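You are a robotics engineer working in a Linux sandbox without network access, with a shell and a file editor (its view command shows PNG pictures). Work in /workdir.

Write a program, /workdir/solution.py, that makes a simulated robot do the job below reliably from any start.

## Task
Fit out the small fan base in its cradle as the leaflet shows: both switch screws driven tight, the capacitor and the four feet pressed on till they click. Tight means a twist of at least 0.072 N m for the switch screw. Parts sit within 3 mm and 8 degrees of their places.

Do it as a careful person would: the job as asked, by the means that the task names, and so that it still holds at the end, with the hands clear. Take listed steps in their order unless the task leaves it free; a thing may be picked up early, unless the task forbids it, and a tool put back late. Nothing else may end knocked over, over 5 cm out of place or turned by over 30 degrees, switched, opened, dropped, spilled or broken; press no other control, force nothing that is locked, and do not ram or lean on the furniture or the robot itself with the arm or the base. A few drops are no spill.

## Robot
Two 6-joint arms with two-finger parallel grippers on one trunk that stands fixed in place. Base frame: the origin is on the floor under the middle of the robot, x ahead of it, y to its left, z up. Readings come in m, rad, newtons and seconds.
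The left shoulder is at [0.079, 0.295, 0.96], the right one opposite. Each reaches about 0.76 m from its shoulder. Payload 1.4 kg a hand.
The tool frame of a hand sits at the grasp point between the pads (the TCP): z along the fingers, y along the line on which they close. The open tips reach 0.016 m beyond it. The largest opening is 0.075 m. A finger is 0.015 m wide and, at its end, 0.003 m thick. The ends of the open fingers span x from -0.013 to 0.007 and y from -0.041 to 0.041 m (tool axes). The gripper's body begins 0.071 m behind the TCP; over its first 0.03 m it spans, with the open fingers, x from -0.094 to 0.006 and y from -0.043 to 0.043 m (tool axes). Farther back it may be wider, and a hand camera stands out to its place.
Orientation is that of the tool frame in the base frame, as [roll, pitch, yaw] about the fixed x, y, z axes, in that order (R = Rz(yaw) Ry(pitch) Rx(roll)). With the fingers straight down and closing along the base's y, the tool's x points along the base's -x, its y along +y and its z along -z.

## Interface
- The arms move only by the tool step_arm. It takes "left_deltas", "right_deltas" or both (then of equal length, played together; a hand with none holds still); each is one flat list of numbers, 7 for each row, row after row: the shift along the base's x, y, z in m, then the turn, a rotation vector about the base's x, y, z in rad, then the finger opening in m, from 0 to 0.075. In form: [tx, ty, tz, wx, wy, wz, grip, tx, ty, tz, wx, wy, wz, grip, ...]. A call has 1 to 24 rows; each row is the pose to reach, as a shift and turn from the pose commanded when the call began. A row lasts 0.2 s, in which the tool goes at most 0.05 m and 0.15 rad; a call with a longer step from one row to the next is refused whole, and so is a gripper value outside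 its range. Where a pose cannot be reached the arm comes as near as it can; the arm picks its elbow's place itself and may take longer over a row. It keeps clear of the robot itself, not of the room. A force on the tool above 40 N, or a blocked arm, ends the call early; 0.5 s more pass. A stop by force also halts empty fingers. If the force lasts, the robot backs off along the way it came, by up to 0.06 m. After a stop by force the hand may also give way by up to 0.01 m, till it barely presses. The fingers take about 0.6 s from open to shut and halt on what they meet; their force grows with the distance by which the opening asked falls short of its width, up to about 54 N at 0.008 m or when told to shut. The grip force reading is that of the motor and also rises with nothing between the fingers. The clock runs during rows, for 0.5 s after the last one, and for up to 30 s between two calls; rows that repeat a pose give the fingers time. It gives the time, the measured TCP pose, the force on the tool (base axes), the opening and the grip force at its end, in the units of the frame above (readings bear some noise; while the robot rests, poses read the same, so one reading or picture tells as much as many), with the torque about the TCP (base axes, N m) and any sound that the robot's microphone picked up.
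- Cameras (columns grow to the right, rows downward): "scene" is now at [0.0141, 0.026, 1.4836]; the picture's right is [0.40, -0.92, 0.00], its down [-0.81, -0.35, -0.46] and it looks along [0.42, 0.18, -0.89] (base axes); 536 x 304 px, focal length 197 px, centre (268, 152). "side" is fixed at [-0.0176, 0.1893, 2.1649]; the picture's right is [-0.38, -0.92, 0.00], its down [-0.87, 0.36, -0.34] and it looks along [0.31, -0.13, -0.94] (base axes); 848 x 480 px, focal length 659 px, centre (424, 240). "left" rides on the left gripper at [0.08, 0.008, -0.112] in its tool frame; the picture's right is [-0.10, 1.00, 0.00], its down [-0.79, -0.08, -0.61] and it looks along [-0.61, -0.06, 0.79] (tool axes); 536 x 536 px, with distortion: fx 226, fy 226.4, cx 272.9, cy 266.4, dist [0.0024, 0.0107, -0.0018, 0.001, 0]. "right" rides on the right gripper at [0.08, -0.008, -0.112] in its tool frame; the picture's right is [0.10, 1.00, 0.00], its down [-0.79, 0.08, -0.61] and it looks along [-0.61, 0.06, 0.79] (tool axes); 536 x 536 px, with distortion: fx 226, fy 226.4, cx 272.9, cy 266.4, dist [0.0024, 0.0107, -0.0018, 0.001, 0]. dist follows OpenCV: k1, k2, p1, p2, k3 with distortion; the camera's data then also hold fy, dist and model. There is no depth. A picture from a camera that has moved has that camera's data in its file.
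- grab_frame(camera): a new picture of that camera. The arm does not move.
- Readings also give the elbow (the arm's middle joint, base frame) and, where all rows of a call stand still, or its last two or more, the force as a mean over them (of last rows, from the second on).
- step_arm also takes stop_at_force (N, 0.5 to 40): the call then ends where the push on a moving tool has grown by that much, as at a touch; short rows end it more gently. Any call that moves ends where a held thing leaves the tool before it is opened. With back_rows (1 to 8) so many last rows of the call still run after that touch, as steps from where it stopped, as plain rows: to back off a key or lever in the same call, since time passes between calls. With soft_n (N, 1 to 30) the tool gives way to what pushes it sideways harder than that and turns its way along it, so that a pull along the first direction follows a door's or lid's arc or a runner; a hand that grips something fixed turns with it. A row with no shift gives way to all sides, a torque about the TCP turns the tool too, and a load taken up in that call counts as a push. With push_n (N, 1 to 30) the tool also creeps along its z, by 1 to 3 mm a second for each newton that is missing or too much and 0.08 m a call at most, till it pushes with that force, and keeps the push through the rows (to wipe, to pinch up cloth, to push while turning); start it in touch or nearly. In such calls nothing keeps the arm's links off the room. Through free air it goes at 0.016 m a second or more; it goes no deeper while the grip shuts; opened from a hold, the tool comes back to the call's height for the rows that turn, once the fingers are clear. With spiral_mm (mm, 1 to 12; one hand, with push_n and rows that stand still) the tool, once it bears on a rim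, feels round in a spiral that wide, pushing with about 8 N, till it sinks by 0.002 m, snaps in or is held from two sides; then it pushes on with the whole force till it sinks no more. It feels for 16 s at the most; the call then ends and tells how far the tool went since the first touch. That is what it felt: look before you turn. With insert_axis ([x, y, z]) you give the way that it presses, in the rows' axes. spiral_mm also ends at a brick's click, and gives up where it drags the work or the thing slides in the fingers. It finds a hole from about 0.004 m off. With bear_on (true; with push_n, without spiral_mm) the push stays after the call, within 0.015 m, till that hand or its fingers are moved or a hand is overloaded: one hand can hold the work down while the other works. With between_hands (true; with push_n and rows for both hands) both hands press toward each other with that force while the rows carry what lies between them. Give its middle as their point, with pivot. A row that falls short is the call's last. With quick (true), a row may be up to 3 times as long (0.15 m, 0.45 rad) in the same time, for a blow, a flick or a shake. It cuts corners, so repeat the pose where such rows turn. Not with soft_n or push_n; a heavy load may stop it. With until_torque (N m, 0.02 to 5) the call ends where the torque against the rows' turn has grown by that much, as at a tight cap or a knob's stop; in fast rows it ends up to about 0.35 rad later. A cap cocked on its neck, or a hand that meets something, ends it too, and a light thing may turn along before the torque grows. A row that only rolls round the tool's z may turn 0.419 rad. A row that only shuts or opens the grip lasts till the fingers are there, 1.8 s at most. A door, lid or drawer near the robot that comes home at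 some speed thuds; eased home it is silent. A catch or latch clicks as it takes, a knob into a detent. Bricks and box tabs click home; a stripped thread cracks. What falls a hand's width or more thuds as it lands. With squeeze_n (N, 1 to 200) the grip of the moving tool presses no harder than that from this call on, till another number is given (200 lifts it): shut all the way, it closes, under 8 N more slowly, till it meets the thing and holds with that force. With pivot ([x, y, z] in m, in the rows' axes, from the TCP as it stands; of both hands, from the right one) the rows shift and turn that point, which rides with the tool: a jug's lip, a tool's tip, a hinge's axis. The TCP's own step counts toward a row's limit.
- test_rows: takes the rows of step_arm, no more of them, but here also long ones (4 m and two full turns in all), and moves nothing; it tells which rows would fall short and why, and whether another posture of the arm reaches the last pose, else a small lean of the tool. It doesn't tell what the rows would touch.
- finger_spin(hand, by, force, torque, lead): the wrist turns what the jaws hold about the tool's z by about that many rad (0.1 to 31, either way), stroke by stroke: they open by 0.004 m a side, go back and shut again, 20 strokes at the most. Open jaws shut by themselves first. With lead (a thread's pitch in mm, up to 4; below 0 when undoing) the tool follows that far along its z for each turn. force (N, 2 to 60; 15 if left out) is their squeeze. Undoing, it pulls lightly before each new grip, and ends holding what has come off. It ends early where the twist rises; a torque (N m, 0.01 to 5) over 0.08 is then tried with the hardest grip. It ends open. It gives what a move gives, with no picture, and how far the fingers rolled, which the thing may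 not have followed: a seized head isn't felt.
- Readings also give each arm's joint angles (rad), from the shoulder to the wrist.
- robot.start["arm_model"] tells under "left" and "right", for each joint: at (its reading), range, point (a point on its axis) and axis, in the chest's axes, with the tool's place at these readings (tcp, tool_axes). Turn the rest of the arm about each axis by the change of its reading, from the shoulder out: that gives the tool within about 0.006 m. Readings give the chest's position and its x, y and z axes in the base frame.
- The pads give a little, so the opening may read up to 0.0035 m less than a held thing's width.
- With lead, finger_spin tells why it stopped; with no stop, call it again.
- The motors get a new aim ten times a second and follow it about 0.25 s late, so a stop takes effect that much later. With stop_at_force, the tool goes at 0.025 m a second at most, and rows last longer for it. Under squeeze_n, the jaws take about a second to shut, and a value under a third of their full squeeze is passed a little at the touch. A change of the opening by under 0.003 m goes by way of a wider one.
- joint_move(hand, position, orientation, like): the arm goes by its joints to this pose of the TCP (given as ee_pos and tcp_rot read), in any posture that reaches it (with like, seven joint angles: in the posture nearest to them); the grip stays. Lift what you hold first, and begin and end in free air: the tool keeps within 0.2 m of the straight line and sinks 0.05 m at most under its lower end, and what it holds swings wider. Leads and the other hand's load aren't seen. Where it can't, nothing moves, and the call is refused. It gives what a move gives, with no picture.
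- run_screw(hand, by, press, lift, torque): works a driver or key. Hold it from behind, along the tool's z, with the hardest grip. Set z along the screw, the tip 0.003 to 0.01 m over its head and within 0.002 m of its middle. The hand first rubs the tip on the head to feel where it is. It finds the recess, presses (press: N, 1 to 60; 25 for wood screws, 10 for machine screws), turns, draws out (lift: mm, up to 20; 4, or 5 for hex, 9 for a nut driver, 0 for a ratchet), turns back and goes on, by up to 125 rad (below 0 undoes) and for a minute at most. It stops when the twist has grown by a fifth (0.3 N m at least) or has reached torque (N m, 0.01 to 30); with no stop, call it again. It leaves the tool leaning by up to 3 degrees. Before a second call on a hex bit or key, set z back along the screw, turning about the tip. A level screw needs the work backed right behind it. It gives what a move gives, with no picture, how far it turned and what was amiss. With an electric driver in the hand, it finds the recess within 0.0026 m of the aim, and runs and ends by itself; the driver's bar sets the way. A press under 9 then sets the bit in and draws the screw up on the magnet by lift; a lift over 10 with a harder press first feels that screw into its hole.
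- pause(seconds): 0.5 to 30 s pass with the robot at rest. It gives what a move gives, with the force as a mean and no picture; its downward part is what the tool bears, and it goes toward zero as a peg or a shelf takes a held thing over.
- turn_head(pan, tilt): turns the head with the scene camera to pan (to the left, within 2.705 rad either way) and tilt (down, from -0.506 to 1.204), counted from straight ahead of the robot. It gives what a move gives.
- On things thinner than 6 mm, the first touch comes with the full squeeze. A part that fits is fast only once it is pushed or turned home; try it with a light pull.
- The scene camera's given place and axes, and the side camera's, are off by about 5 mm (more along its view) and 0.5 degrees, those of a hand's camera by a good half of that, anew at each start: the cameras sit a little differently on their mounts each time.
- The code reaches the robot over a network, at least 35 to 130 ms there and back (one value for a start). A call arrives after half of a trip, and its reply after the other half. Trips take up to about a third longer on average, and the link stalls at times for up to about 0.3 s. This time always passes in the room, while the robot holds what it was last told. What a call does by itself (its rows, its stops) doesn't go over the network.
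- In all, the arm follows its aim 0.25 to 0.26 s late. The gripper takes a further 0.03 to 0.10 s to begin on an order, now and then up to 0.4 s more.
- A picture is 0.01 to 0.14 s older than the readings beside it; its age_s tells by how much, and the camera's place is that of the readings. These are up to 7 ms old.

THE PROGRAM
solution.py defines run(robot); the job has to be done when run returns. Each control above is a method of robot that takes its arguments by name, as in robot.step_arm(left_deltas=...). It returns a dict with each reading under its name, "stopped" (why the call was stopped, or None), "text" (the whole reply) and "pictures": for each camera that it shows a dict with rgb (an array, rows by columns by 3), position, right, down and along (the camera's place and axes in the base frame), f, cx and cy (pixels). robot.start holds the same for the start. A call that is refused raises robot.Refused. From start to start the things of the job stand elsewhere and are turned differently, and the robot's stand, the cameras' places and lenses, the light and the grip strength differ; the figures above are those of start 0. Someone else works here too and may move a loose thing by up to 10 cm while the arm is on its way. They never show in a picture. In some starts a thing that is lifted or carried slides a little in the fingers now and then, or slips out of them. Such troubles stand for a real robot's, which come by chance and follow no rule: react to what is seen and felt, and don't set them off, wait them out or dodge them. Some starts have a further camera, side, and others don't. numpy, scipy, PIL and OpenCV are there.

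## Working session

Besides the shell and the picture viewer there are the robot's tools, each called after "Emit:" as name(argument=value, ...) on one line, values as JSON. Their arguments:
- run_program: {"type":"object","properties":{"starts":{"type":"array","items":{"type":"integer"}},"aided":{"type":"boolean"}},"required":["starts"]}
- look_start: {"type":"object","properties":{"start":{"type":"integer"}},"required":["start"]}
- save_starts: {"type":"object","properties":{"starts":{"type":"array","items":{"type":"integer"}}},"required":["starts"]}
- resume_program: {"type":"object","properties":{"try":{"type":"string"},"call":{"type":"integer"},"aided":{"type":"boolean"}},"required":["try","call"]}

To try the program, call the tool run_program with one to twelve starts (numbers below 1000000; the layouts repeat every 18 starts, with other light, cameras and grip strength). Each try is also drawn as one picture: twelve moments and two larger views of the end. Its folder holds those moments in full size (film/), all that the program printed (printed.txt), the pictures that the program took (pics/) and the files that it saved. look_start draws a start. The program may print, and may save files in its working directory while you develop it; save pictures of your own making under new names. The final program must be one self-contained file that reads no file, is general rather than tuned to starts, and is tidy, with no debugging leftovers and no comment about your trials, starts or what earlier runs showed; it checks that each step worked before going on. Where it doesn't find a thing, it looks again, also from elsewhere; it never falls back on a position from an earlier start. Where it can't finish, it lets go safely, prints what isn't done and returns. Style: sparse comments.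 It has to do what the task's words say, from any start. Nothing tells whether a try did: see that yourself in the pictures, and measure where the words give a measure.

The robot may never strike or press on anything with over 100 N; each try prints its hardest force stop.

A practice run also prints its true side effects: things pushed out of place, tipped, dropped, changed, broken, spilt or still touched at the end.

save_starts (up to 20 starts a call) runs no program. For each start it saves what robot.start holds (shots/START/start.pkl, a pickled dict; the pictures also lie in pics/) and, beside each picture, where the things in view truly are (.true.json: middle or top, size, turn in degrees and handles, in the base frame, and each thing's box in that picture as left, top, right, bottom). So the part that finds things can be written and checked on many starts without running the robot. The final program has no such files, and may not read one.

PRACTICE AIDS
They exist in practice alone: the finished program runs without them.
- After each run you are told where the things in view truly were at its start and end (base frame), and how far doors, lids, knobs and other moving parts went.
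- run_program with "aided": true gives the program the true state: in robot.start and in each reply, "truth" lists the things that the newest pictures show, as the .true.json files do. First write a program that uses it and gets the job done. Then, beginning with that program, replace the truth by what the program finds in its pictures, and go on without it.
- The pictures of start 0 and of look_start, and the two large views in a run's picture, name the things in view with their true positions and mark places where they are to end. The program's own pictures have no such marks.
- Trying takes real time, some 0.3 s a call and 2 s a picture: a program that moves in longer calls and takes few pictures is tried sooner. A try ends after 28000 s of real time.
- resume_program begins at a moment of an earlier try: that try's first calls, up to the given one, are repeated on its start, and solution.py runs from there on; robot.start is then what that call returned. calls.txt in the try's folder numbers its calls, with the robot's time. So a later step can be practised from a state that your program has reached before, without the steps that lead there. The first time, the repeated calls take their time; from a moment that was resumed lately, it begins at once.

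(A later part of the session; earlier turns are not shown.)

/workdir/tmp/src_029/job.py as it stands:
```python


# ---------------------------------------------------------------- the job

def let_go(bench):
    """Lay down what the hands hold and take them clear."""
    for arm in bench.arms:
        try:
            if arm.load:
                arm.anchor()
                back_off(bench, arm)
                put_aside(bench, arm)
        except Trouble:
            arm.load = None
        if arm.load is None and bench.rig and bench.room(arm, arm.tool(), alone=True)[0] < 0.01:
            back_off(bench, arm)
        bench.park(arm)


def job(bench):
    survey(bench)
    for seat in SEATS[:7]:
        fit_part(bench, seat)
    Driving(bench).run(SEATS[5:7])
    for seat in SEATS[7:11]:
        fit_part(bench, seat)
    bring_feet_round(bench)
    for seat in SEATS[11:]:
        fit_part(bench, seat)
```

```bash
cd /workdir; cat src/kinds.py; cat src/job.py
```

```text
# ---------------------------------------------------------------- how the parts look, lie and can be held

BENCH, MAT, GREY, RED, YELLOW, BLUE, GREEN, WOOD, TEAL = range(9)
# log(red / green) and log(blue / green) of each colour, less those of the bench top
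HUES = np.array([[0, 0], [-0.3, 0.09], [-0.085, 0.17], [0.6, 0.2], [0.08, -0.6], [-0.4, 0.65], [-0.45, -0.22], [0.18, -0.1], [-0.8, 0.32]])


class Kind:
    """holds: (middle, closing axis, width, half the size of the faces held, cost). turns: how many turns about z leave it the same."""

    def __init__(self, shape, colour, shade, turns, holds=(), depths=(), tips=()):
        self.shape, self.colour, self.shade, self.holds, self.depths = shape, colour, shade, holds, depths
        self.turns = np.array([flat(0, 0, 0, 2 * math.pi * k / turns) for k in range(turns)])
        self.round, self.mass, self.ease, self.steepest = turns > 4, 0.0, 1.4, 1.0
        self.middle = (shape.hull.max(0) + shape.hull.min(0)) / 2
        self.rests = [self.resting(rot(np.radians(tip))) for tip in ((0, 0, 0), *tips)]
        self.blob, self.give = shape.hull[ConvexHull(shape.hull).vertices], np.array([1.0, 0.015])

    def off_shade(self, shade):
        return max(0, abs(shade - self.shade) - 0.22) if self.colour == GREY else 0

    def yaws(self, rest, step):
        return np.arange(0, 2 * math.pi / (len(self.turns) if abs(rest[2, 2]) > 0.99 else 1) - 1e-6, step)

    def resting(self, R):
        at = R @ self.middle
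        return pose(R, (-at[0], -at[1], -(self.shape.hull @ R[2]).min()))

    def grips(self):
        """The tool's poses in the part's frame, with the width held and a cost."""
        found, grid = [], np.array([(u, v) for u in np.linspace(-1, 1, 9) for v in np.linspace(-1, 1, 9)])
        for point, axis, width, size, cost in self.holds:
            balls, hand = hand_balls(round(width + 2), 0), hand_shape(round(width + 2))
            up = EZ if axis[2] == 0 else EY
            along = np.cross(axis, up)
            face = grid * size @ np.array([along, up])
            for angle in np.radians(np.arange(0, 360, 6)):
                z = rot(axis * angle) @ -up
                R = np.c_[np.cross(axis, z), axis, z]
                for aside, depth in ((a, d) for a in (-3, 0.7, 4) for d in self.depths):
                    at = np.array([aside - max(depth, 0) / 3, 0, 16 - depth])
                    inside = pad_overlap((face @ R + at)[:, ::2])
                    G = pose(R, (np.array(point) - R @ at) * MM)
                    if inside.max() > 1.9 and (self.shape.depth(apply(G, balls[:, :3])) - balls[:, 3]).min() > 0.0005 \
                            and hand.depth(apply(inv(G), self.shape.skin)).min() > 0:
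                        offset = np.average(face @ along, weights=inside.clip(0))
                        found.append((G, width * MM, cost + 2.5 * max(0, 1 - inside.max() / 5.5) ** 2 + (offset / 6) ** 2))
        return [np.array(column) for column in zip(*found)]


def flat_holds(point, width, size):
    return [(point, EZ * k, width, size, 1) for k in (-1, 1)]


SIDES = [(90, 0, 0), (0, 90, 0), (180, 0, 0)]
KEY = key_shape()
KEY_HOLDS = [((0, 0, 20.2), EY, 11.7, (6.8, 5.7), 0), ((0, 0, 20.2), EX, 13.7, (5.8, 5.7), 0),
             ((0, 0, 7), EY, 16.2, (10, 5.5), 1), ((0, 0, 7), EX, 20.2, (8, 5.5), 1)]
KEY_TIPS = [(83, 0, 0), (105, 0, 0), (0, 83, 0), (0, 109, 0), (180, 0, 0)]
KINDS = {name + ' key': Kind(KEY, colour, 0, 2, KEY_HOLDS, (-3, -1, 1, 3), KEY_TIPS)
         for name, colour in (('red', RED), ('white', GREY), ('yellow', YELLOW), ('blue', BLUE))}
KINDS.update({
    'switch': Kind(SWITCH, GREY, -0.7, 2, [((0, y, 8), EX, 27.3, (9, 7.6), abs(y) / 40) for y in (0, -19, 19, -38, 38)]
                   + flat_holds((8, 0, 7.8), 15.6, (5, 15)), (-2, 1, 4), [(0, 90, 0), (0, 155, 0)]),
    'screw': Kind(SCREW, GREY, -0.15, 24, [((0, 0, 13.2), EY, 9, (0, 1.1), 0)], (1, 2, 3.5, 5), [(0, 80, 0), (0, 180, 0)]),
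    'capacitor': Kind(capacitor_shape(), GREY, 0.1, 2, [((0, 0, 14.5), EX, 24, (15, 0), 0), ((0, 0, 16), EY, 42, (7, 8), 0)],
                      (-2, 1, 4, 6), [(0, 102, 0)]),
    'terminal': Kind(terminal_shape(), GREEN, 0, 2, [((0, 0, 7), EY, 32, (5.7, 6.8), 0), ((0, 0, 7), EX, 15.9, (13.8, 6.8), 0)]
                     + flat_holds((0, 0, 7.4), 14.8, (5, 13)), (-3, 0, 3), SIDES),
    'weight': Kind(weight_shape(), GREY, -0.6, 2, [((0, 0, 9), EY, 44, (12.8, 9), 0), ((0, 0, 9), EX, 34, (17.8, 9), 0)]
                   + flat_holds((0, 0, 9), 18, (17, 22)), (-5, -2, 2), SIDES[:2]),
    'grommet': Kind(grommet_shape(), GREY, -1.1, 2, [((0, 0, 7.3), EX, 13.3, (11, 7.3), 0), ((0, 0, 7.3), EY, 22, (6.6, 7.3), 0)]
                    + flat_holds((0, 0, 7.3), 14.6, (6.6, 11)), (-4, -2, 0, 3), SIDES),
    'plate': Kind(plate_shape(), GREY, -0.7, 2, [((0, 0, 7.8), EX, 14, (24, 4.6), 0), ((0, 0, 7.8), EY, 48, (7, 4.6), 0.3)], (-2, -0.5, 1, 2.5)),
    'foot': Kind(FOOT, GREY, -0.2, 24, [((0, 0, 16.2), EY, 20, (0, 4.7), 0)], (-2, -0.5, 1, 2.5, 6), [(0, 58.7, 0), (0, 90, 0), (0, 180, 0)]),
    'driver': Kind(DRIVER, YELLOW, 0, 24, [((0, 0, z), EY, 23, (0, 12), 0) for z in (115, 95)], (8, 12), [(0, 90, 0)]),
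    'parts block': Kind(PARTS_BLOCK, WOOD, 0, 2),
    'tool block': Kind(TOOL_BLOCK, WOOD, 0, 4),
})
KINDS['driver'].blob, KINDS['driver'].give = DRIVER.hull[DRIVER.hull[:, 2] > 0.059], np.array([1.0, 0.04])
KINDS['driver'].rests[0][2, 3] = 0.006
KINDS['plate'].rests[0][2, 3], KINDS['plate'].give = 0.010, np.array([4.0, 0.08])
NUMBER = {'screw': 2, 'foot': 4}
KINDS['screw'].steepest = 0.8
KINDS['screw'].ease, KINDS['foot'].ease, KINDS['plate'].ease = 0.9, 1.1, 1.1


# ---------------------------------------------------------------- the job

def free_hand(bench, arm, keep=()):
    """Take the hand clear and lay down what it holds."""
    arm.adrift = True
    with contextlib.suppress(Dropped):
        if bench.rig and bench.room(arm, arm.tool(), alone=True)[0] < 0.01:
            back_off(bench, arm)
        if arm.load and arm.load.name not in keep:
            with contextlib.suppress(Missing):
                lay_down(bench, arm)
    if arm.load and arm.gap < 0.002:
        look_for_dropped(bench, arm)


def persist(bench, step, remedy=None):
    """Do a step of the job. After trouble the hands are freed, the remedy is applied, and the step is begun again."""
    for attempt in range(4):
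        try:
            for arm in bench.arms if attempt else []:
                free_hand(bench, arm, keep=['driver'])
            if attempt and remedy:
                remedy()
            return step()
        except Exception as error:
            say_trouble()
            if attempt == 3 or isinstance(error, TimeoutError):
                raise
            print('Beginning the step again:', error)


def fit_parts(bench, seats):
    for seat in seats:
        persist(bench, lambda: seat.done or fit_part(bench, seat), lambda: gather(bench, [seat]))


def open_catches(bench):
    """Each catch snaps as it takes and pops if it lets go again."""
    return sum(seat.clicks and seat.done for seat in SEATS) - sum(arm.clicks for arm in bench.arms)


def click_home(bench, seats):
    for seat in sorted((seat for seat in seats if seat.clicks), key=lambda seat: seat.fast) * 2:
        if open_catches(bench) > 0:
            push_home(bench, seat.thing, (6, 10, 14, 18))


def drive_screws(bench, seats):
    def reseat():
        for seat in seats if driving.arm is None else []:
            if seat.done and not seat.fast:
                seat.done = seat.thing.fitted = check_seat(bench, bench.arms[0], seat.thing)
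            if not seat.done:
                fit_part(bench, seat)

    driving = persist(bench, lambda: Driving(bench))
    persist(bench, lambda: driving.run(seats), reseat)


def job(bench):
    keys, switch, screws, inner, outer = SEATS[:4], SEATS[4:5], SEATS[5:7], SEATS[7:11], SEATS[11:]
    survey(bench)
    persist(bench, lambda: gather(bench, keys))
    fit_parts(bench, keys)
    persist(bench, lambda: gather(bench, switch + screws + inner + outer))
    fit_parts(bench, switch + screws)
    drive_screws(bench, screws)
    fit_parts(bench, inner)
    persist(bench, lambda: click_home(bench, inner))
    persist(bench, lambda: bring_feet_round(bench))
    fit_parts(bench, outer)
    persist(bench, lambda: click_home(bench, outer))


def run(robot):
    bench = Bench(robot)
    ending = [functools.partial(step, arm=arm) for step in (free_hand, Bench.park) for arm in bench.arms]
    for step in [job] + ending:
        try:
            step(bench)
        except Exception as error:
            print('Stopped:', error)
    left = ['fit the ' + seat.name for seat in SEATS if not seat.done]
    left += ['tighten a screw' for seat in SEATS if seat.name == 'screw' and not seat.fast]
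    left += ['press a part on till it clicks'] * open_catches(bench)
    left += ['put back the driver' for thing in bench.things if thing.name == 'driver' and (thing.T is None or thing.rest)]
    print('Not done: ' + ', '.join(left) if left else 'All parts are fitted.')
```

```bash
cd /workdir; cat src/find.py
```

```text
# ---------------------------------------------------------------- finding the parts

COMPASS = np.array([[math.cos(a), math.sin(a)] for a in np.arange(16) * math.pi / 8])
FAMILY = {GREY: (GREY, BENCH), RED: (RED,), YELLOW: (YELLOW,), BLUE: (BLUE,), GREEN: (GREEN, MAT), WOOD: (WOOD,)}
BENCH_TOP = np.array([(x, y, 0) for x in np.arange(-0.18, 0.14, 0.008) for y in np.arange(-0.32, 0.32, 0.008)])
USUALLY_AT = {'plate': (0, 0.3, 0), 'driver': (0.1, -0.3, 0)}


def paint(view, mask, shape, T, value=1):
    M = inv(view.T) @ T
    for corners in shape.corners:
        X = apply(M, corners)
        if shape is LEAFLET:
            X = (X + (X[:, None] - X) * np.linspace(0, 1, 30)[:, None, None, None]).reshape(-1, 3)
            X = X[abs(X[:, :2]).max(1) < 1.5 * X[:, 2]]
        X = X[X[:, 2] > 0.005]
        if len(X) > 2:
            cv2.fillConvexPoly(mask, cv2.convexHull(np.round(view.pixels(X) * 8).astype(np.int32)), value, shift=3)
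    return mask


def grown(mask, by):
    return cv2.dilate(mask.astype(np.uint8), cv2.getStructuringElement(cv2.MORPH_ELLIPSE, (2 * by + 1,) * 2)) > 0


def sort_colours(bench, view):
    """Gives the view a colour name for each pixel, its shade against the bench, and a mask of what stands out."""
    top = apply(bench.base, BENCH_TOP)
    top = top[view.inside(view.project(top)) & (apply(inv(view.T), top)[:, 2] > 0.02)]
    L = np.log(view.img + 6)
    hue = np.stack([L[..., 0] - L[..., 1], L[..., 2] - L[..., 1]], -1)
    arm, (x, y) = view.arm, np.round(view.project(top[~view.hidden(top)])).astype(int).T
    bare = hue[y, x][(L[y, x, 1] > 3.8) & (np.linalg.norm(hue[y, x] - arm.tint, axis=1) < arm.tint_doubt)]
    if len(bare) > 60:
        arm.tint, arm.tint_doubt = np.median(bare, 0), 0.1
    tint = arm.tint
    view.colour = np.array([cdist(row - tint, HUES, 'sqeuclidean').argmin(1) for row in hue], np.uint8)
    light, plain = L[::4, ::4, 1], (view.colour[::4, ::4] == BENCH) & (L[::4, ::4, 1] > 3.6)
    weight = plain
    for _ in range(2):
        share = cv2.GaussianBlur(weight.astype(np.float32), (0, 0), 7)
        level = (cv2.GaussianBlur(light * weight, (0, 0), 7) + 5e-3) / (share + 1e-3)
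        weight = plain & (abs(light - level) < 0.2)
    view.shade = (L[..., 1] - cv2.resize(level, L.shape[1::-1])).astype(np.float16)
    view.odd = (view.colour != BENCH) | (view.shade < -0.6) | (view.shade > 0.22)


class Blob:
    def __init__(self, view, pixels, unsure):
        reach = pixels @ COMPASS.T
        ends = pixels[reach.argmax(0)]
        self.reach, self.middle = reach.max(0) + 0.4, pixels.mean(0)
        self.sure = ~unsure[ends[:, 1], ends[:, 0]]
        self.shade = float(np.median(view.shade[pixels[:, 1], pixels[:, 0]]))


def blobs(view, colour, hidden):
    mask = view.odd & np.isin(view.colour, FAMILY[colour]) & ~hidden
    others = view.odd & ~mask & ~hidden & (cv2.erode(view.odd.astype(np.uint8), np.ones((5, 5))) > 0)
    strong = np.isin(view.colour, (RED, YELLOW, BLUE, TEAL, GREEN, WOOD)) & others
    strong = cv2.morphologyEx(strong.astype(np.uint8), cv2.MORPH_OPEN, np.ones((4, 4)))
    if colour == GREY:
        mask &= ~grown(strong & (view.colour != WOOD), 2)
    unsure = grown(hidden, 2) | (grown(strong, 3) if colour == GREY else False) | (grown(others, 2) if colour == WOOD else False)
    unsure[:3], unsure[-3:], unsure[:, :3], unsure[:, -3:] = True, True, True, True
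    solid = cv2.morphologyEx(mask.astype(np.uint8), cv2.MORPH_CLOSE, np.ones((3, 3)))
    if colour != GREY:
        solid = cv2.morphologyEx(solid, cv2.MORPH_OPEN, np.ones((3, 3)))
    _, names, stats, _ = cv2.connectedComponentsWithStats(solid)
    for k in np.nonzero(stats[1:, 4] > 14)[0] + 1:
        x, y, w, h = stats[k, :4]
        yield Blob(view, np.argwhere(names[y:y + h, x:x + w] == k)[:, ::-1] + (x, y), unsure)


def guesses(view, blob, kind, floor):
    """Ways the part could lie to cover the blob, as (misfit, rest, pose), the best first."""
    out = []
    if blob.sure.sum() < 9:
        return out
    for index, rest in enumerate(kind.rests):
        yaws = kind.yaws(rest, math.pi / 12)
        turned_ = np.array([flat(0, 0, floor, a) @ rest for a in yaws])
        pts = kind.blob @ turned_[:, :3, :3].transpose(0, 2, 1) + turned_[:, None, :3, 3]
        level = (pts[0, :, 2].max() + pts[0, :, 2].min()) / 2
        middle, weight = np.tile(blob.middle, (len(yaws), 1)), blob.sure + 0.02
        solver = np.linalg.pinv(COMPASS * weight[:, None]) * weight
        for _ in range(3):
            at = view.on_level(middle, level) * (1, 1, 0)
            uv = view.project((pts + at[:, None]).reshape(-1, 3)).reshape(len(yaws), -1, 2)
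            reach = (uv @ COMPASS.T).max(1)
            step = (blob.reach - reach) @ solver.T
            left = blob.reach - reach - step @ COMPASS.T
            left -= np.clip(np.average(left, 1, weight), -0.5, 0.5 if kind.colour == GREY else 1.2)[:, None]
            size = (reach[:, :8] + reach[:, 8:]).mean(1)
            misfit = np.sqrt(np.mean(np.where(blob.sure, left, np.maximum(left, 0)) ** 2, 1) * 16 / blob.sure.sum()) / (size + 10)
            middle = middle + step
            if misfit.min() > 0.2:
                break
        at = view.on_level(middle, level) * (1, 1, 0)
        dips = np.nonzero((misfit <= np.roll(misfit, 1)) & (misfit <= np.roll(misfit, -1)) & (misfit < 0.085))[0]
        out += [(misfit[k], index, shifted(turned_[k], at[k])) for k in dips]
    return sorted(out, key=lambda g: g[0] + 0.012 * (g[1] > 0))


def lying(kind, T, slack=0.004, spin=0.2, sink=0.0):
    """The stiffness of a pose on the bench, for fit_edges."""
    R = np.kron(np.eye(2), T[:3, :3])
    height, lean = kind.give
    stiff = R.T @ np.diag(1 / np.square([slack, slack, max(height * MM, sink), lean, lean, spin])) @ R
    stiff[5, 5] += 1e6 * kind.round
    return stiff


@functools.lru_cache(None)
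def screw_facets():
    """Small patches of the screw's surface: their places, and their normals scaled by their areas."""
    line, ring = np.array([(0, 0), *SCREW_PROFILE, (16, 0)]) * (MM, MM / 2), np.c_[disc(2, n=40), np.zeros(40)]
    pts, normals = [], []
    for a, b in zip(line, line[1:]):
        n = math.ceil(math.dist(a, b) / 0.0005)
        for z, r in a + np.outer(np.arange(n) + 0.5, b - a) / n:
            pts.append(ring * r + EZ * z)
            normals.append((ring * (b - a)[0] - EZ * (b - a)[1]) / n * r * math.pi / 20)
    return np.vstack(pts), np.vstack(normals)


class Glint:
    """A screw mirrors its ground, except on the faces that mirror the room: these show as a greyer patch round the place."""

    def __init__(self, view, at, within):
        self.view, self.scale = view, view.f[0] / max(0.05, apply(inv(view.T), at)[2])
        self.size = 2 * int((within + 0.011) * self.scale) + 1
        self.corner = np.round(view.project(at)[0]) - self.size // 2
        uv = np.indices((self.size,) * 2)[::-1].transpose(1, 2, 0) + self.corner
        L, ground = np.log(view.colours(uv) + 6), HUES[TEAL if at[2] > TABLE + 0.035 else BENCH]
        hue, way = L[..., ::2] - L[..., 1:2] - view.arm.tint - ground, HUES[GREY] - ground
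        grey = hue @ way / (way @ way)
        grey -= np.median(grey[abs(grey) < 0.6]) if (abs(grey) < 0.6).any() else 0
        width = int(0.013 * self.scale) | 1
        broad = cv2.morphologyEx(cv2.GaussianBlur(np.float32(grey), (0, 0), 1), cv2.MORPH_OPEN, cv2.getStructuringElement(cv2.MORPH_ELLIPSE, (width, width)))
        grey -= np.maximum(0, cv2.dilate(broad, np.ones((3, 3))))
        hands = paint(view, np.zeros(view.rgb.shape[:2], np.uint8), *view.hiders[0][:2])
        unknown = grown(broad > 0.35, 1) | grown(cv2.remap(hands, *np.float32(uv.transpose(2, 0, 1)), cv2.INTER_NEAREST), 2) | (abs(hue @ unit(way[::-1] * (1, -1))) > 0.3)
        uv = uv.reshape(-1, 2)
        unknown |= (view.hidden(view.on_level(uv, at[2])) | ~view.inside(uv)).reshape(grey.shape)
        self.known, self.grey = np.float32(~unknown), np.float32(grey.clip(0, 1) * ~unknown)
        self.field = np.float32(np.clip(grey / 0.65, 0, 1) - 0.45) * self.known

    def template(self, T):
        eye, (pts, normals) = apply(inv(T), self.view.T[:3, 3]), screw_facets()
        ray = unit(KINDS['screw'].middle - eye)
        facing = -normals @ ray
        ok = facing > 0
        ok[ok] = ~SCREW.blocks(pts[ok], eye, -0.0003)
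        rise = (ray + 2 * normals * (facing / np.sum(normals ** 2, 1))[:, None]) @ T[2, :3]
        shine = np.maximum(np.clip(0.5 + 2 * rise, 0, 1), 0.6 * (pts[:, 2] < 0.0118))
        uv, half = self.view.project(apply(T, np.vstack([KINDS['screw'].middle, pts[ok]]))), int(0.011 * self.scale)
        picture = np.histogram2d(*(uv[1:] - uv[0]).T[::-1], [np.arange(-half - 0.5, half + 1)] * 2, weights=(shine * facing)[ok])[0]
        return cv2.GaussianBlur(np.float32(picture * self.scale ** 2), (0, 0), 0.7), uv[0] - self.corner

    def slide(self, picture, template):
        return cv2.filter2D(picture, -1, template, borderType=cv2.BORDER_CONSTANT) / (0.001 * self.scale) ** 2

    def likeness(self, T):
        """How much of the patch a screw within some 2 mm of T accounts for, however brightly it shines."""
        template, centre = self.template(T)
        template = cv2.GaussianBlur(template, (0, 0), 0.8)
        away = np.sum((np.indices(self.grey.shape)[::-1].transpose(1, 2, 0) - centre) ** 2, 2) / (0.002 * self.scale) ** 2
        return np.max(self.slide(self.grey, template) ** 2 / (self.slide(self.known + 0.05, template ** 2) + 1e-6) - 0.6 * away)

    def match(self, T, doubt):
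        """Slide the screw over the patch; doubt: how far it may be from T along x, y and z. The share tells how well it is filled."""
        template, centre = self.template(T)
        at = apply(T, KINDS['screw'].middle)
        J = (self.view.project(at + np.eye(3) * MM) - self.view.project(at)).T / MM * doubt
        moves = (np.indices(self.field.shape)[::-1].transpose(1, 2, 0) - centre) @ np.linalg.pinv(J).T
        match = self.slide(self.field, template)
        score = match - 0.6 * np.sum(moves ** 2, 2)
        best = np.unravel_index(score.argmax(), score.shape)
        weight = np.exp((score - score[best]) / 0.7)
        area = self.slide(self.known, template)[best]
        return Fit(shifted(T, np.average(moves, (0, 1), weight[..., None] * np.ones(3)) * doubt), None, 0.2 + 2 * match[best] / (area + 3), area, score[best])


def screw_ways(views, at):
    """The ways a screw near the point may lie, as (score up to 100, rest, pose), by the closest pictures together; the best first."""
    views = [v for v in views if v.inside(v.project(at))[0] and apply(inv(v.T), at)[2] > 0.05 and not v.hidden(at[None])[0]] or views
    glints = [Glint(view, at, 0.012) for view in sorted(views, key=lambda v: math.dist(v.T[:3, 3], at))[:4]]
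    floor, ways = TABLE + FLOOR * MM * (at[2] > TABLE + 0.035), []
    for rest, yaw in [(0, 0), (2, 0)] + [(1, k * math.pi / 12) for k in range(24)]:
        fit = glints[0].match(flat(at[0], at[1], floor, yaw) @ KINDS['screw'].rests[rest], (0.004, 0.004, 0.0003))
        ways.append((sum(glint.likeness(fit.T) for glint in glints), rest, fit.T))
    best = max(1, *(way[0] for way in ways))
    return sorted(((100 * score / best - (0, 3, 16)[rest], rest, T) for score, rest, T in ways), key=lambda way: -way[0])


def lead(ways, T):
    """By how much the ways in which the screw points as at T are ahead of the others."""
    alike = np.array([way[2][:3, 2] @ T[:3, 2] > 0.8 for way in ways])
    scores = np.array([way[0] for way in ways])
    return scores[alike].max(initial=-99) - scores[~alike].max()


class Sighting(Thing):
    def __init__(self, name, rest, fit, score, view):
        super().__init__(name, fit.T, rest)
        self.share, self.score, self.view, self.middle = fit.share, score, view, self.at
        self.weight = 1 / np.linalg.norm(self.middle - view.T[:3, 3]) ** 2

    def matches(self, other, within):
        return self.name == other.name and (self.rest == other.rest or self.name == 'screw') and math.dist(self.middle, other.middle) < within


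def sightings(view, names, hidden, where, floor=TABLE):
    """The parts of these names that the picture may show at places which pass the test where."""
    out = []
    for colour in {KINDS[name].colour for name in names}:
        for blob in blobs(view, colour, hidden):
            if view.rays(blob.middle)[0, 2] > -0.15 or not where(view.on_level(blob.middle, floor + 0.012)[0]):
                continue
            options = [(misfit + 0.012 * (rest > 0), name, rest, T) for name in names
                       if KINDS[name].colour == colour and KINDS[name].off_shade(blob.shade) < 0.35
                       for misfit, rest, T in guesses(view, blob, KINDS[name], floor)[:3]]
            options.sort(key=lambda o: o[0])
            for misfit, name, rest, T in options[:4]:
                if misfit < options[0][0] + 0.03:
                    kind = KINDS[name]
                    reaches = (8, 6, 4, 3, 2, 1.5) if kind.shape.ball[3] > 0.04 else (3, 2, 1.5, 1.5)
                    fit = fit_edges(kind.shape, T, [view], lying(kind, T), reaches)
                    score = fit.share - 7 * misfit - kind.off_shade(blob.shade) - 0.015 * (~blob.sure).sum() + 0.25 * (name == 'driver' and misfit < 0.025)
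                    out.append(Sighting(name, rest, fit, score, view))
    return out


def plate_sightings(view, base, hidden):
    """The plate is too large to show as a whole blob: its outline is slid over the picture as seen from above."""
    kind, step, size = KINDS['plate'], 0.004, (140, 270)
    pts = apply(base, np.indices((*size, 1)).reshape(3, -1).T * step + (-0.3, -0.54, 0.013))
    X = apply(inv(view.T), pts)
    uv = view.pixels(X)
    ok = view.inside(uv) & (X[:, 2] > 0.02) & (np.linalg.norm(X, axis=1) < 0.6)
    x, y = np.round(uv[ok]).astype(int).T
    field = np.zeros(len(pts), np.float32)
    field[ok] = np.where((view.colour[y, x] == GREY) & (view.shade[y, x] < -0.1), 1, -1) * ~hidden[y, x]
    if (field > 0).sum() < 800:
        return []
    cells, best = (np.indices((69, 69, 1)).reshape(3, -1).T - (34, 34, 0)) * step, (1.15, None)
    for yaw in np.radians(np.arange(0, 180, 6)):
        d = kind.shape.depth(cells @ rot(EZ * yaw) + EZ * 0.001)
        inner, ring = d < 0, (d > 0.002) & (d < 0.014)
        match = cv2.filter2D(field.reshape(size), -1, (inner / inner.sum() - ring / ring.sum()).reshape(69, 69), borderType=cv2.BORDER_CONSTANT)
        if match.max() > best[0]:
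            best = match.max(), flat(*(pts[match.argmax()] - EZ * 0.003), yaw_of(base) + yaw)
    if best[1] is None:
        return []
    fit = fit_edges(kind.shape, best[1], [view], lying(kind, best[1]), (8, 6, 5, 4, 3, 2, 1.5, 1.5))
    return [Sighting('plate', 0, fit, fit.share * best[0] / 1.7, view)]


def outline_sightings(bench, view, name, around, again=True):
    """Slide the part's outline over the picture round a place, which also finds it where it touches something else."""
< truncated 21 characters >e = KINDS[name], np.r_[around[:2], TABLE + 0.01], 161
    if kind.shape.ball[3] > 0.08 or 'block' in name or not view.inside(view.project(around))[0]:
        return []
    hidden = screened(bench, view)
    if name == 'screw':
        glint = Glint(view, around, 0.04)
        starts = [flat(*around[:2], TABLE, k * math.pi / 4) @ kind.rests[k > 0] for k in range(9)]
        fit = max((glint.match(T, (0.03, 0.03, 0.0003)) for T in starts), key=lambda fit: fit.score)
        at = apply(fit.T, kind.middle)
        (u, v), (x, y, _) = view.project(at)[0].round().astype(int).clip(0, len(hidden) - 1), apply(inv(bench.base), at)
        return [Sighting(name, 0, fit, min(0.6, fit.score / 30), view)] if -0.243 < x < 0.151 and (y > -0.375 or bench.things) and not hidden[v, u] else []
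    above = copy.copy(view)
    above.T, above.dist, above.c, above.f = pose(DOWN, view.T[:3, 3]), np.zeros(5), 0, np.full(2, (view.T[2, 3] - around[2]) / 0.0015)
    above.c = size // 2 - above.project(around)[0]
    pts = above.on_level(np.indices((size, size)).reshape(2, -1).T[:, ::-1], around[2])
    uv, options = np.float32(view.project(pts)).reshape(size, size, 2), []
    shadow = (view.colour == BENCH) & (view.shade < 0) & (kind.shade > -0.4)
    own = np.isin(view.colour, FAMILY[kind.colour])
    field = cv2.remap(np.float32(np.select([hidden, shadow | ~view.odd, own], [0, -1, 1], -0.3)), uv, None, cv2.INTER_LINEAR)
    for index, rest in enumerate(kind.rests):
        for yaw in kind.yaws(rest, math.pi / 12):
            T = flat(*around[:2], TABLE, yaw) @ rest
            inner = paint(above, np.zeros((size, size), np.uint8), kind.shape, T) > 0
            ring = grown(inner, 4) & ~grown(inner, 1)
            match = cv2.filter2D(field, -1, inner / inner.sum() - 0.8 * ring / ring.sum(), borderType=cv2.BORDER_CONSTANT)
            options.append((match.max() - 0.03 * (index > 0), index, shifted(T, pts[match.argmax()] - around)))
    options.sort(key=lambda option: -option[0])
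    if again and options[0][0] > 0.8:
        return outline_sightings(bench, view, name, options[0][2][:3, 3], False)
    out = []
    for match, index, T in options[:6]:
        if match > 0.9:
            fit = fit_edges(kind.shape, T, [view], lying(kind, T), (5, 4, 3, 2, 1.5, 1.5))
            out.append(Sighting(name, index, fit, fit.share - 0.25 - 0.3 * max(0, 1.5 - match), view))
    return out


def agree(seen, wanted, tipped):
    """Sort sightings into things, the best attested first. wanted: how many there are of each name; tipped: the odds of a block on its side."""
    wanted, found = dict(wanted), []
    seen = [s for s in seen if s.score > 0.2]
    while True:
        best = (0.0, None)
        for seed in seen:
            if wanted.get(seed.name, 0) > 0:
                near, votes = 0.006 + 0.1 * KINDS[seed.name].shape.ball[3], {}
                for s in seen:
                    if s.matches(seed, near):
                        votes[s.view] = max(votes.get(s.view, 0), (s.score - 0.2) ** 2 * s.weight * (1 if not s.rest else 0.75 if s.kind.round else tipped))
                merit = sum(votes.values()) + votes[seed.view] * seed.score
                best = (merit, seed) if merit > best[0] else best
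        merit, seed = best
        if seed is None:
            return found
        seed.merit = merit
        found.append(seed)
        wanted[seed.name] -= 1
        back, shape = inv(seed.T), KINDS[seed.name].shape
        seen = [s for s in seen if shape.depth(apply(back, [s.at]))[0] > 0.006 or {s.name, seed.name} == {'driver', 'tool block'}]


class Clutter:
    """The space taken by whatever else stands on the bench, carved out of the pictures."""
    STEP, LOW, CELLS = 0.005, np.array([-0.32, -0.56, 0.003]), (104, 200, 20)

    def __init__(self, base, views, things):
        self.back = inv(base)
        cells = (*self.CELLS[:2], 10)
        pts = apply(base, np.indices(cells).reshape(3, -1).T * self.STEP + self.LOW)
        empty, filled, low = np.zeros(len(pts), bool), np.zeros(len(pts), int), np.arange(len(pts))
        for view, known in views:
            X = apply(inv(view.T), pts[low])
            uv = view.pixels(X)
            ok = view.inside(uv) & (X[:, 2] > 0.02) & (np.linalg.norm(X, axis=1) < 0.5)
            x, y = np.round(uv[ok]).astype(int).T
            odd = cv2.morphologyEx((view.odd & (view.colour != MAT)).astype(np.uint8), cv2.MORPH_OPEN, np.ones((3, 3))) > 0
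            empty[low[ok]] |= ~grown(odd | known, 2)[y, x]
            filled[low[ok]] += (odd & ~known)[y, x]
            low = low[~empty[low]]
        solid = ndimage.binary_opening(((filled > 1) & ~empty).reshape(cells), np.ones((2, 2, 1)))
        floor = pts[::cells[2]]
        taken = solid.any(2)
        for plate in (t for t in things if t.name == 'plate'):
            taken |= (plate.shape.depth(apply(inv(plate.T), floor) * (1, 1, 0)) < 0.01).reshape(taken.shape)
        self.floor = ndimage.distance_transform_edt(~taken).astype(np.float32) * self.STEP
        # among the parts of the job, what is left over is shadow or lies flat
        own = ConvexHull(np.vstack([apply(base, CRADLE.hull)] + [apply(t.T, t.shape.hull) for t in things])[:, :2]).equations
        beyond = (floor[:, :2] @ own[:, :2].T + own[:, 2]).max(1).reshape(taken.shape)
        solid[beyond < 0.02] = False
        # farther out, things of the bench's own colour may stand unseen
        self.floor = np.minimum(self.floor, np.maximum(0.006, 0.015 - beyond))
        solid = np.pad(solid, ((0, 0), (0, 0), (0, self.CELLS[2] - cells[2])))
        solid[0, 0, 0] = True
        self.field = ndimage.distance_transform_edt(~solid).astype(np.float32) * self.STEP - 0.002

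    def distance(self, pts):
        cell = (apply(self.back, pts) - self.LOW) / self.STEP
        return ndimage.map_coordinates(self.field, cell.T, order=1, mode='nearest') + np.maximum(cell[:, 2] - self.CELLS[2], 0) * self.STEP

    def bare(self, pts):
        """How far round the points the bench top is bare."""
        return ndimage.map_coordinates(self.floor, ((apply(self.back, pts) - self.LOW) / self.STEP).T[:2], order=1, mode='nearest')


def screened(bench, view, wide=False, but=()):
    """The pixels in which the robot, the fixtures or the known things may stand."""
    if not hasattr(view, 'odd'):
        sort_colours(bench, view)
    hands, rest, leaflet = np.zeros((3,) + view.odd.shape, np.uint8)
    paint(view, hands, hand_shape(round(view.gap / MM)), view.tool)
    paint(view, hands, hand_shape(round(view.beside[1] / MM)), view.beside[0])
    if view.load is not None:
        paint(view, hands, view.arm.load.shape, view.load)
    for shape, T in bench.solids():
        if shape not in (LEAFLET, *but):
            paint(view, rest, shape, T)
    paint(view, leaflet, LEAFLET, bench.base @ pose(None, -EX * 0.006))
    leaflet = grown(leaflet, 2) & ~np.isin(view.colour, (YELLOW, WOOD, BENCH))
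    return grown(hands, 4) | leaflet | (grown(rest, 3) if wide else grown(rest & view.odd, 1))


def floor_sightings(bench, view, name):
    """What has fallen into the base stands out against its teal floor."""
    inner, blank = copy.copy(view), np.zeros((2,) + view.odd.shape, np.uint8)
    inner.odd, inner.shade = view.colour != TEAL, np.full(view.odd.shape, KINDS[name].shade)
    inner.colour = np.select([~inner.odd, (view.colour == MAT) & (KINDS[name].colour == GREY)], [BENCH, GREY], view.colour.astype(int))
    hidden = screened(bench, inner, but=(BASE, CRADLE)) | grown(paint(view, blank[0], HOLES, bench.base), 1)
    hidden |= paint(view, blank[1], INSIDE, bench.base) == 0
    return sightings(inner, [name], hidden, lambda p: beyond_wall(apply(inv(bench.base), p)) < 0, TABLE + FLOOR * MM)


def study(bench, view, names):
    def on_bench(p):
        x, y, _ = apply(inv(bench.base), p)
        return -0.35 < x < 0.3 and -0.55 < y < 0.45 and np.linalg.norm(p - view.T[:3, 3]) < 0.55

    bench.dress(view)
    view.hiders += [(BASE, bench.base, 0), (CRADLE, bench.base, 0)]
    hidden, small = screened(bench, view), [name for name in names if name != 'plate']
    seen = sightings(view, small, hidden, on_bench)
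    seen += plate_sightings(view, bench.base, hidden) if 'plate' in names else []
    seen += floor_sightings(bench, view, small[0]) if bench.things and small else []
    vars(view).pop('img', None)
    return seen


def glance(bench, target, distance, **how):
    """A picture of the point by the nearer hand."""
    for arm in sorted(bench.arms, key=lambda a: np.linalg.norm(target - a.root)):
        bench.park(arm.partner)
        view = bench.look_at(arm, target, distance, **how)
        if view is not None:
            return view
    return None


def search(bench, wanted, views, near=None):
    """Find the wanted things: in the pictures at hand, by a closer look at what is in doubt, and by looking round."""
    seen, slid = [], set()

    def likely(sightings):
        """The parts of other jobs lie farther out."""
        return [s for s in sightings for x, y, _ in [apply(inv(bench.base), s.at)]
                if -0.27 < x < 0.19 and -0.42 < y < 0.34 or near is not None and math.dist(s.at[:2], near[:2]) < 0.13]

    def stock():
        found = [s for s in agree(seen, wanted, tipped) if s.merit > 0.15]
        return found, [name for name in wanted if sum(s.name == name for s in found) < wanted[name] and ('block' not in name or len(wanted) == 1)]

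    def slide(view, name):
        around = near if view.target is None else view.target
        fresh = (view, name) not in slid and around is not None
        slid.add((view, name))
        return likely(outline_sightings(bench, view, name, around)) if fresh else []

    seen += likely(s for view in views for s in study(bench, view, list(wanted)))
    spots = [(-0.16, y, 0) for y in (0, -0.25, 0.25)] + [(0.115, y, 0) for y in (0.05, -0.05, 0.15, -0.15, -0.3)] + [(0, 0.3, 0), (0, -0.3, 0)]
    spots, checked, tipped = list(apply(bench.base, spots)), [], 0.6 if bench.things else 0.15
    if near is not None:
        spots = [np.r_[near[:2] + 0.09 * d, TABLE] for d in [np.zeros(2), *COMPASS[2::4]]] + spots
    for _ in range(28):
        seen += [s for view, name in itertools.product(views, stock()[1]) for s in slide(view, name)]
        found, missing = stock()
        if not bench.things and any(s.name == 'driver' and s.merit > 1 for s in found):
            bench.sighted, bench.ceiling = [(s.shape, s.T) for s in found], TABLE + 0.045
        looks = [sum(math.dist(s.at, p) < 0.02 for p in checked) for s in found]
        odd = [s.rest > 0 and s.name != 'screw' for s in found]
        doubtful = [(s, n) for s, n, o in zip(found, looks, odd) if n < (s.merit < 12 and o) + (s.merit < 5 or o) and 'block' not in s.name]
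        say('search', [(s.name, s.rest, round(float(s.merit), 1)) for s in found if s.merit < 9 or s.rest], 'missing', missing)
        if doubtful:
            s, n = doubtful[0]
            checked.append(s.at)
            view = glance(bench, s.at, 0.13 + 1.6 * s.shape.ball[3], show=s.skin, spin=1.1 if n else None)
        elif missing and spots:
            k = min(range(len(spots)), key=lambda k: np.linalg.norm(spots[k] - apply(bench.base, USUALLY_AT[missing[0]]))) \
                if missing[0] in USUALLY_AT and near is None else 0
            spot = spots.pop(k)
            spot = spot + EZ * (FLOOR * MM * (beyond_wall(apply(inv(bench.base), spot)) < 0) + 0.005)
            view = glance(bench, spot, 0.32 if 'plate' in missing else 0.22, show=spot + np.c_[COMPASS * 0.02, np.zeros(16)])
        else:
            break
        if view is not None:
            views.append(view)
            new = likely(study(bench, view, list(wanted)))
            if doubtful and not any(o.matches(s, 0.008 + 0.1 * s.shape.ball[3]) and o.score > 0.3 for o in new):
                new += slide(view, s.name)
                if not view.hidden(s.at[None])[0] and not any(o.matches(s, 0.008 + 0.1 * s.shape.ball[3]) and o.score > 0.3 for o in new):
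                    for o in seen:
                        o.weight *= 0.01 if o.matches(s, 0.015) else 1
            seen += new
    found = stock()[0]
    for screw in (s for s in found if s.name == 'screw'):
        for spin in (1.2, -1.2, None):
            ways = screw_ways(views, screw.at)
            _, screw.rest, screw.T = ways[0]
            say('screw ways', screw.rest, 'score %.0f lead %.1f' % (ways[0][0], lead(ways, screw.T)), screw.T[:3, 2], tru('screw', screw.at))
            if spin is None or lead(ways, screw.T) > 6:
                break
            view = glance(bench, screw.at, 0.14, show=screw.skin, spin=spin, slant=0.6)
            views += [view] * (view is not None)
    return found


def recover(bench, thing, near, views=()):
    """Find a thing again that is not where it was."""
    thing.T, thing.near = None, near
    found = search(bench, {thing.name: 1}, list(views), near)
    if not found:
        raise Missing('the %s is not to be found' % thing.name)
    thing.T, thing.rest = found[0].T, found[0].rest


def seek_lost(bench, seats):
    for thing in bench.things:
        if thing.T is None and thing.held is None and any(seat.name == thing.name for seat in seats):
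            recover(bench, thing, thing.near)


def survey(bench):
    """Calibrate both arms on the base, and find every part."""
    views = []
    for arm in bench.arms:
        bench.park(arm)
    bench.find_base()
    for arm in bench.arms:
        own = []
        for spin, tilt, grip in ((0, 0.2, OPEN), (1.3, 0.2, 0.05), (-1.3, 0.2, 0.03), (0, 0.7, OPEN)):
            arm.grip = grip
            own.append(bench.look_at(arm, apply(bench.base, (0, 0, 0.06)), 0.24, spin=spin, tilt=tilt))
        arm.grip = 0.02
        spots = [(-0.16, 0.22, 0.24), (-0.17, 0, 0.24), (0.12, 0.06, 0.24), (0.02, 0.28, 0.32), (0.12, -0.12, 0.24)] if arm.side > 0 else \
            [(-0.17, -0.12, 0.24), (-0.14, -0.32, 0.24), (0.11, -0.3, 0.28), (0.1, -0.14, 0.24)]
        for x, y, distance in spots:
            spot = apply(bench.base, (x, y, 0.005))
            own.append(bench.look_at(arm, spot, distance, show=spot + np.c_[COMPASS * 0.02, np.zeros(16)]))
        own = [view for view in own if view is not None]
        arm.measure_mount(own)
        for view in own:
            vars(view).pop('img', None)
        views += own
        bench.park(arm)
    for _ in range(3):
        bench.rig.improve()
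    bench.learning = False
    for s in search(bench, {name: NUMBER.get(name, 1) for name in KINDS}, views):
        bench.things.append(Thing(s.name, s.T, s.rest))
    bench.clutter = Clutter(bench.base, [(view, screened(bench, view, True)) for view in views], bench.things)
    bench.sighted, bench.ceiling, bench.front = [], TABLE, min(apply(inv(bench.base), t.at)[0] for t in bench.things)
    for name in KINDS:
        bench.things += [Thing(name, None, 0) for _ in range(NUMBER.get(name, 1) - sum(t.name == name for t in bench.things))]
```

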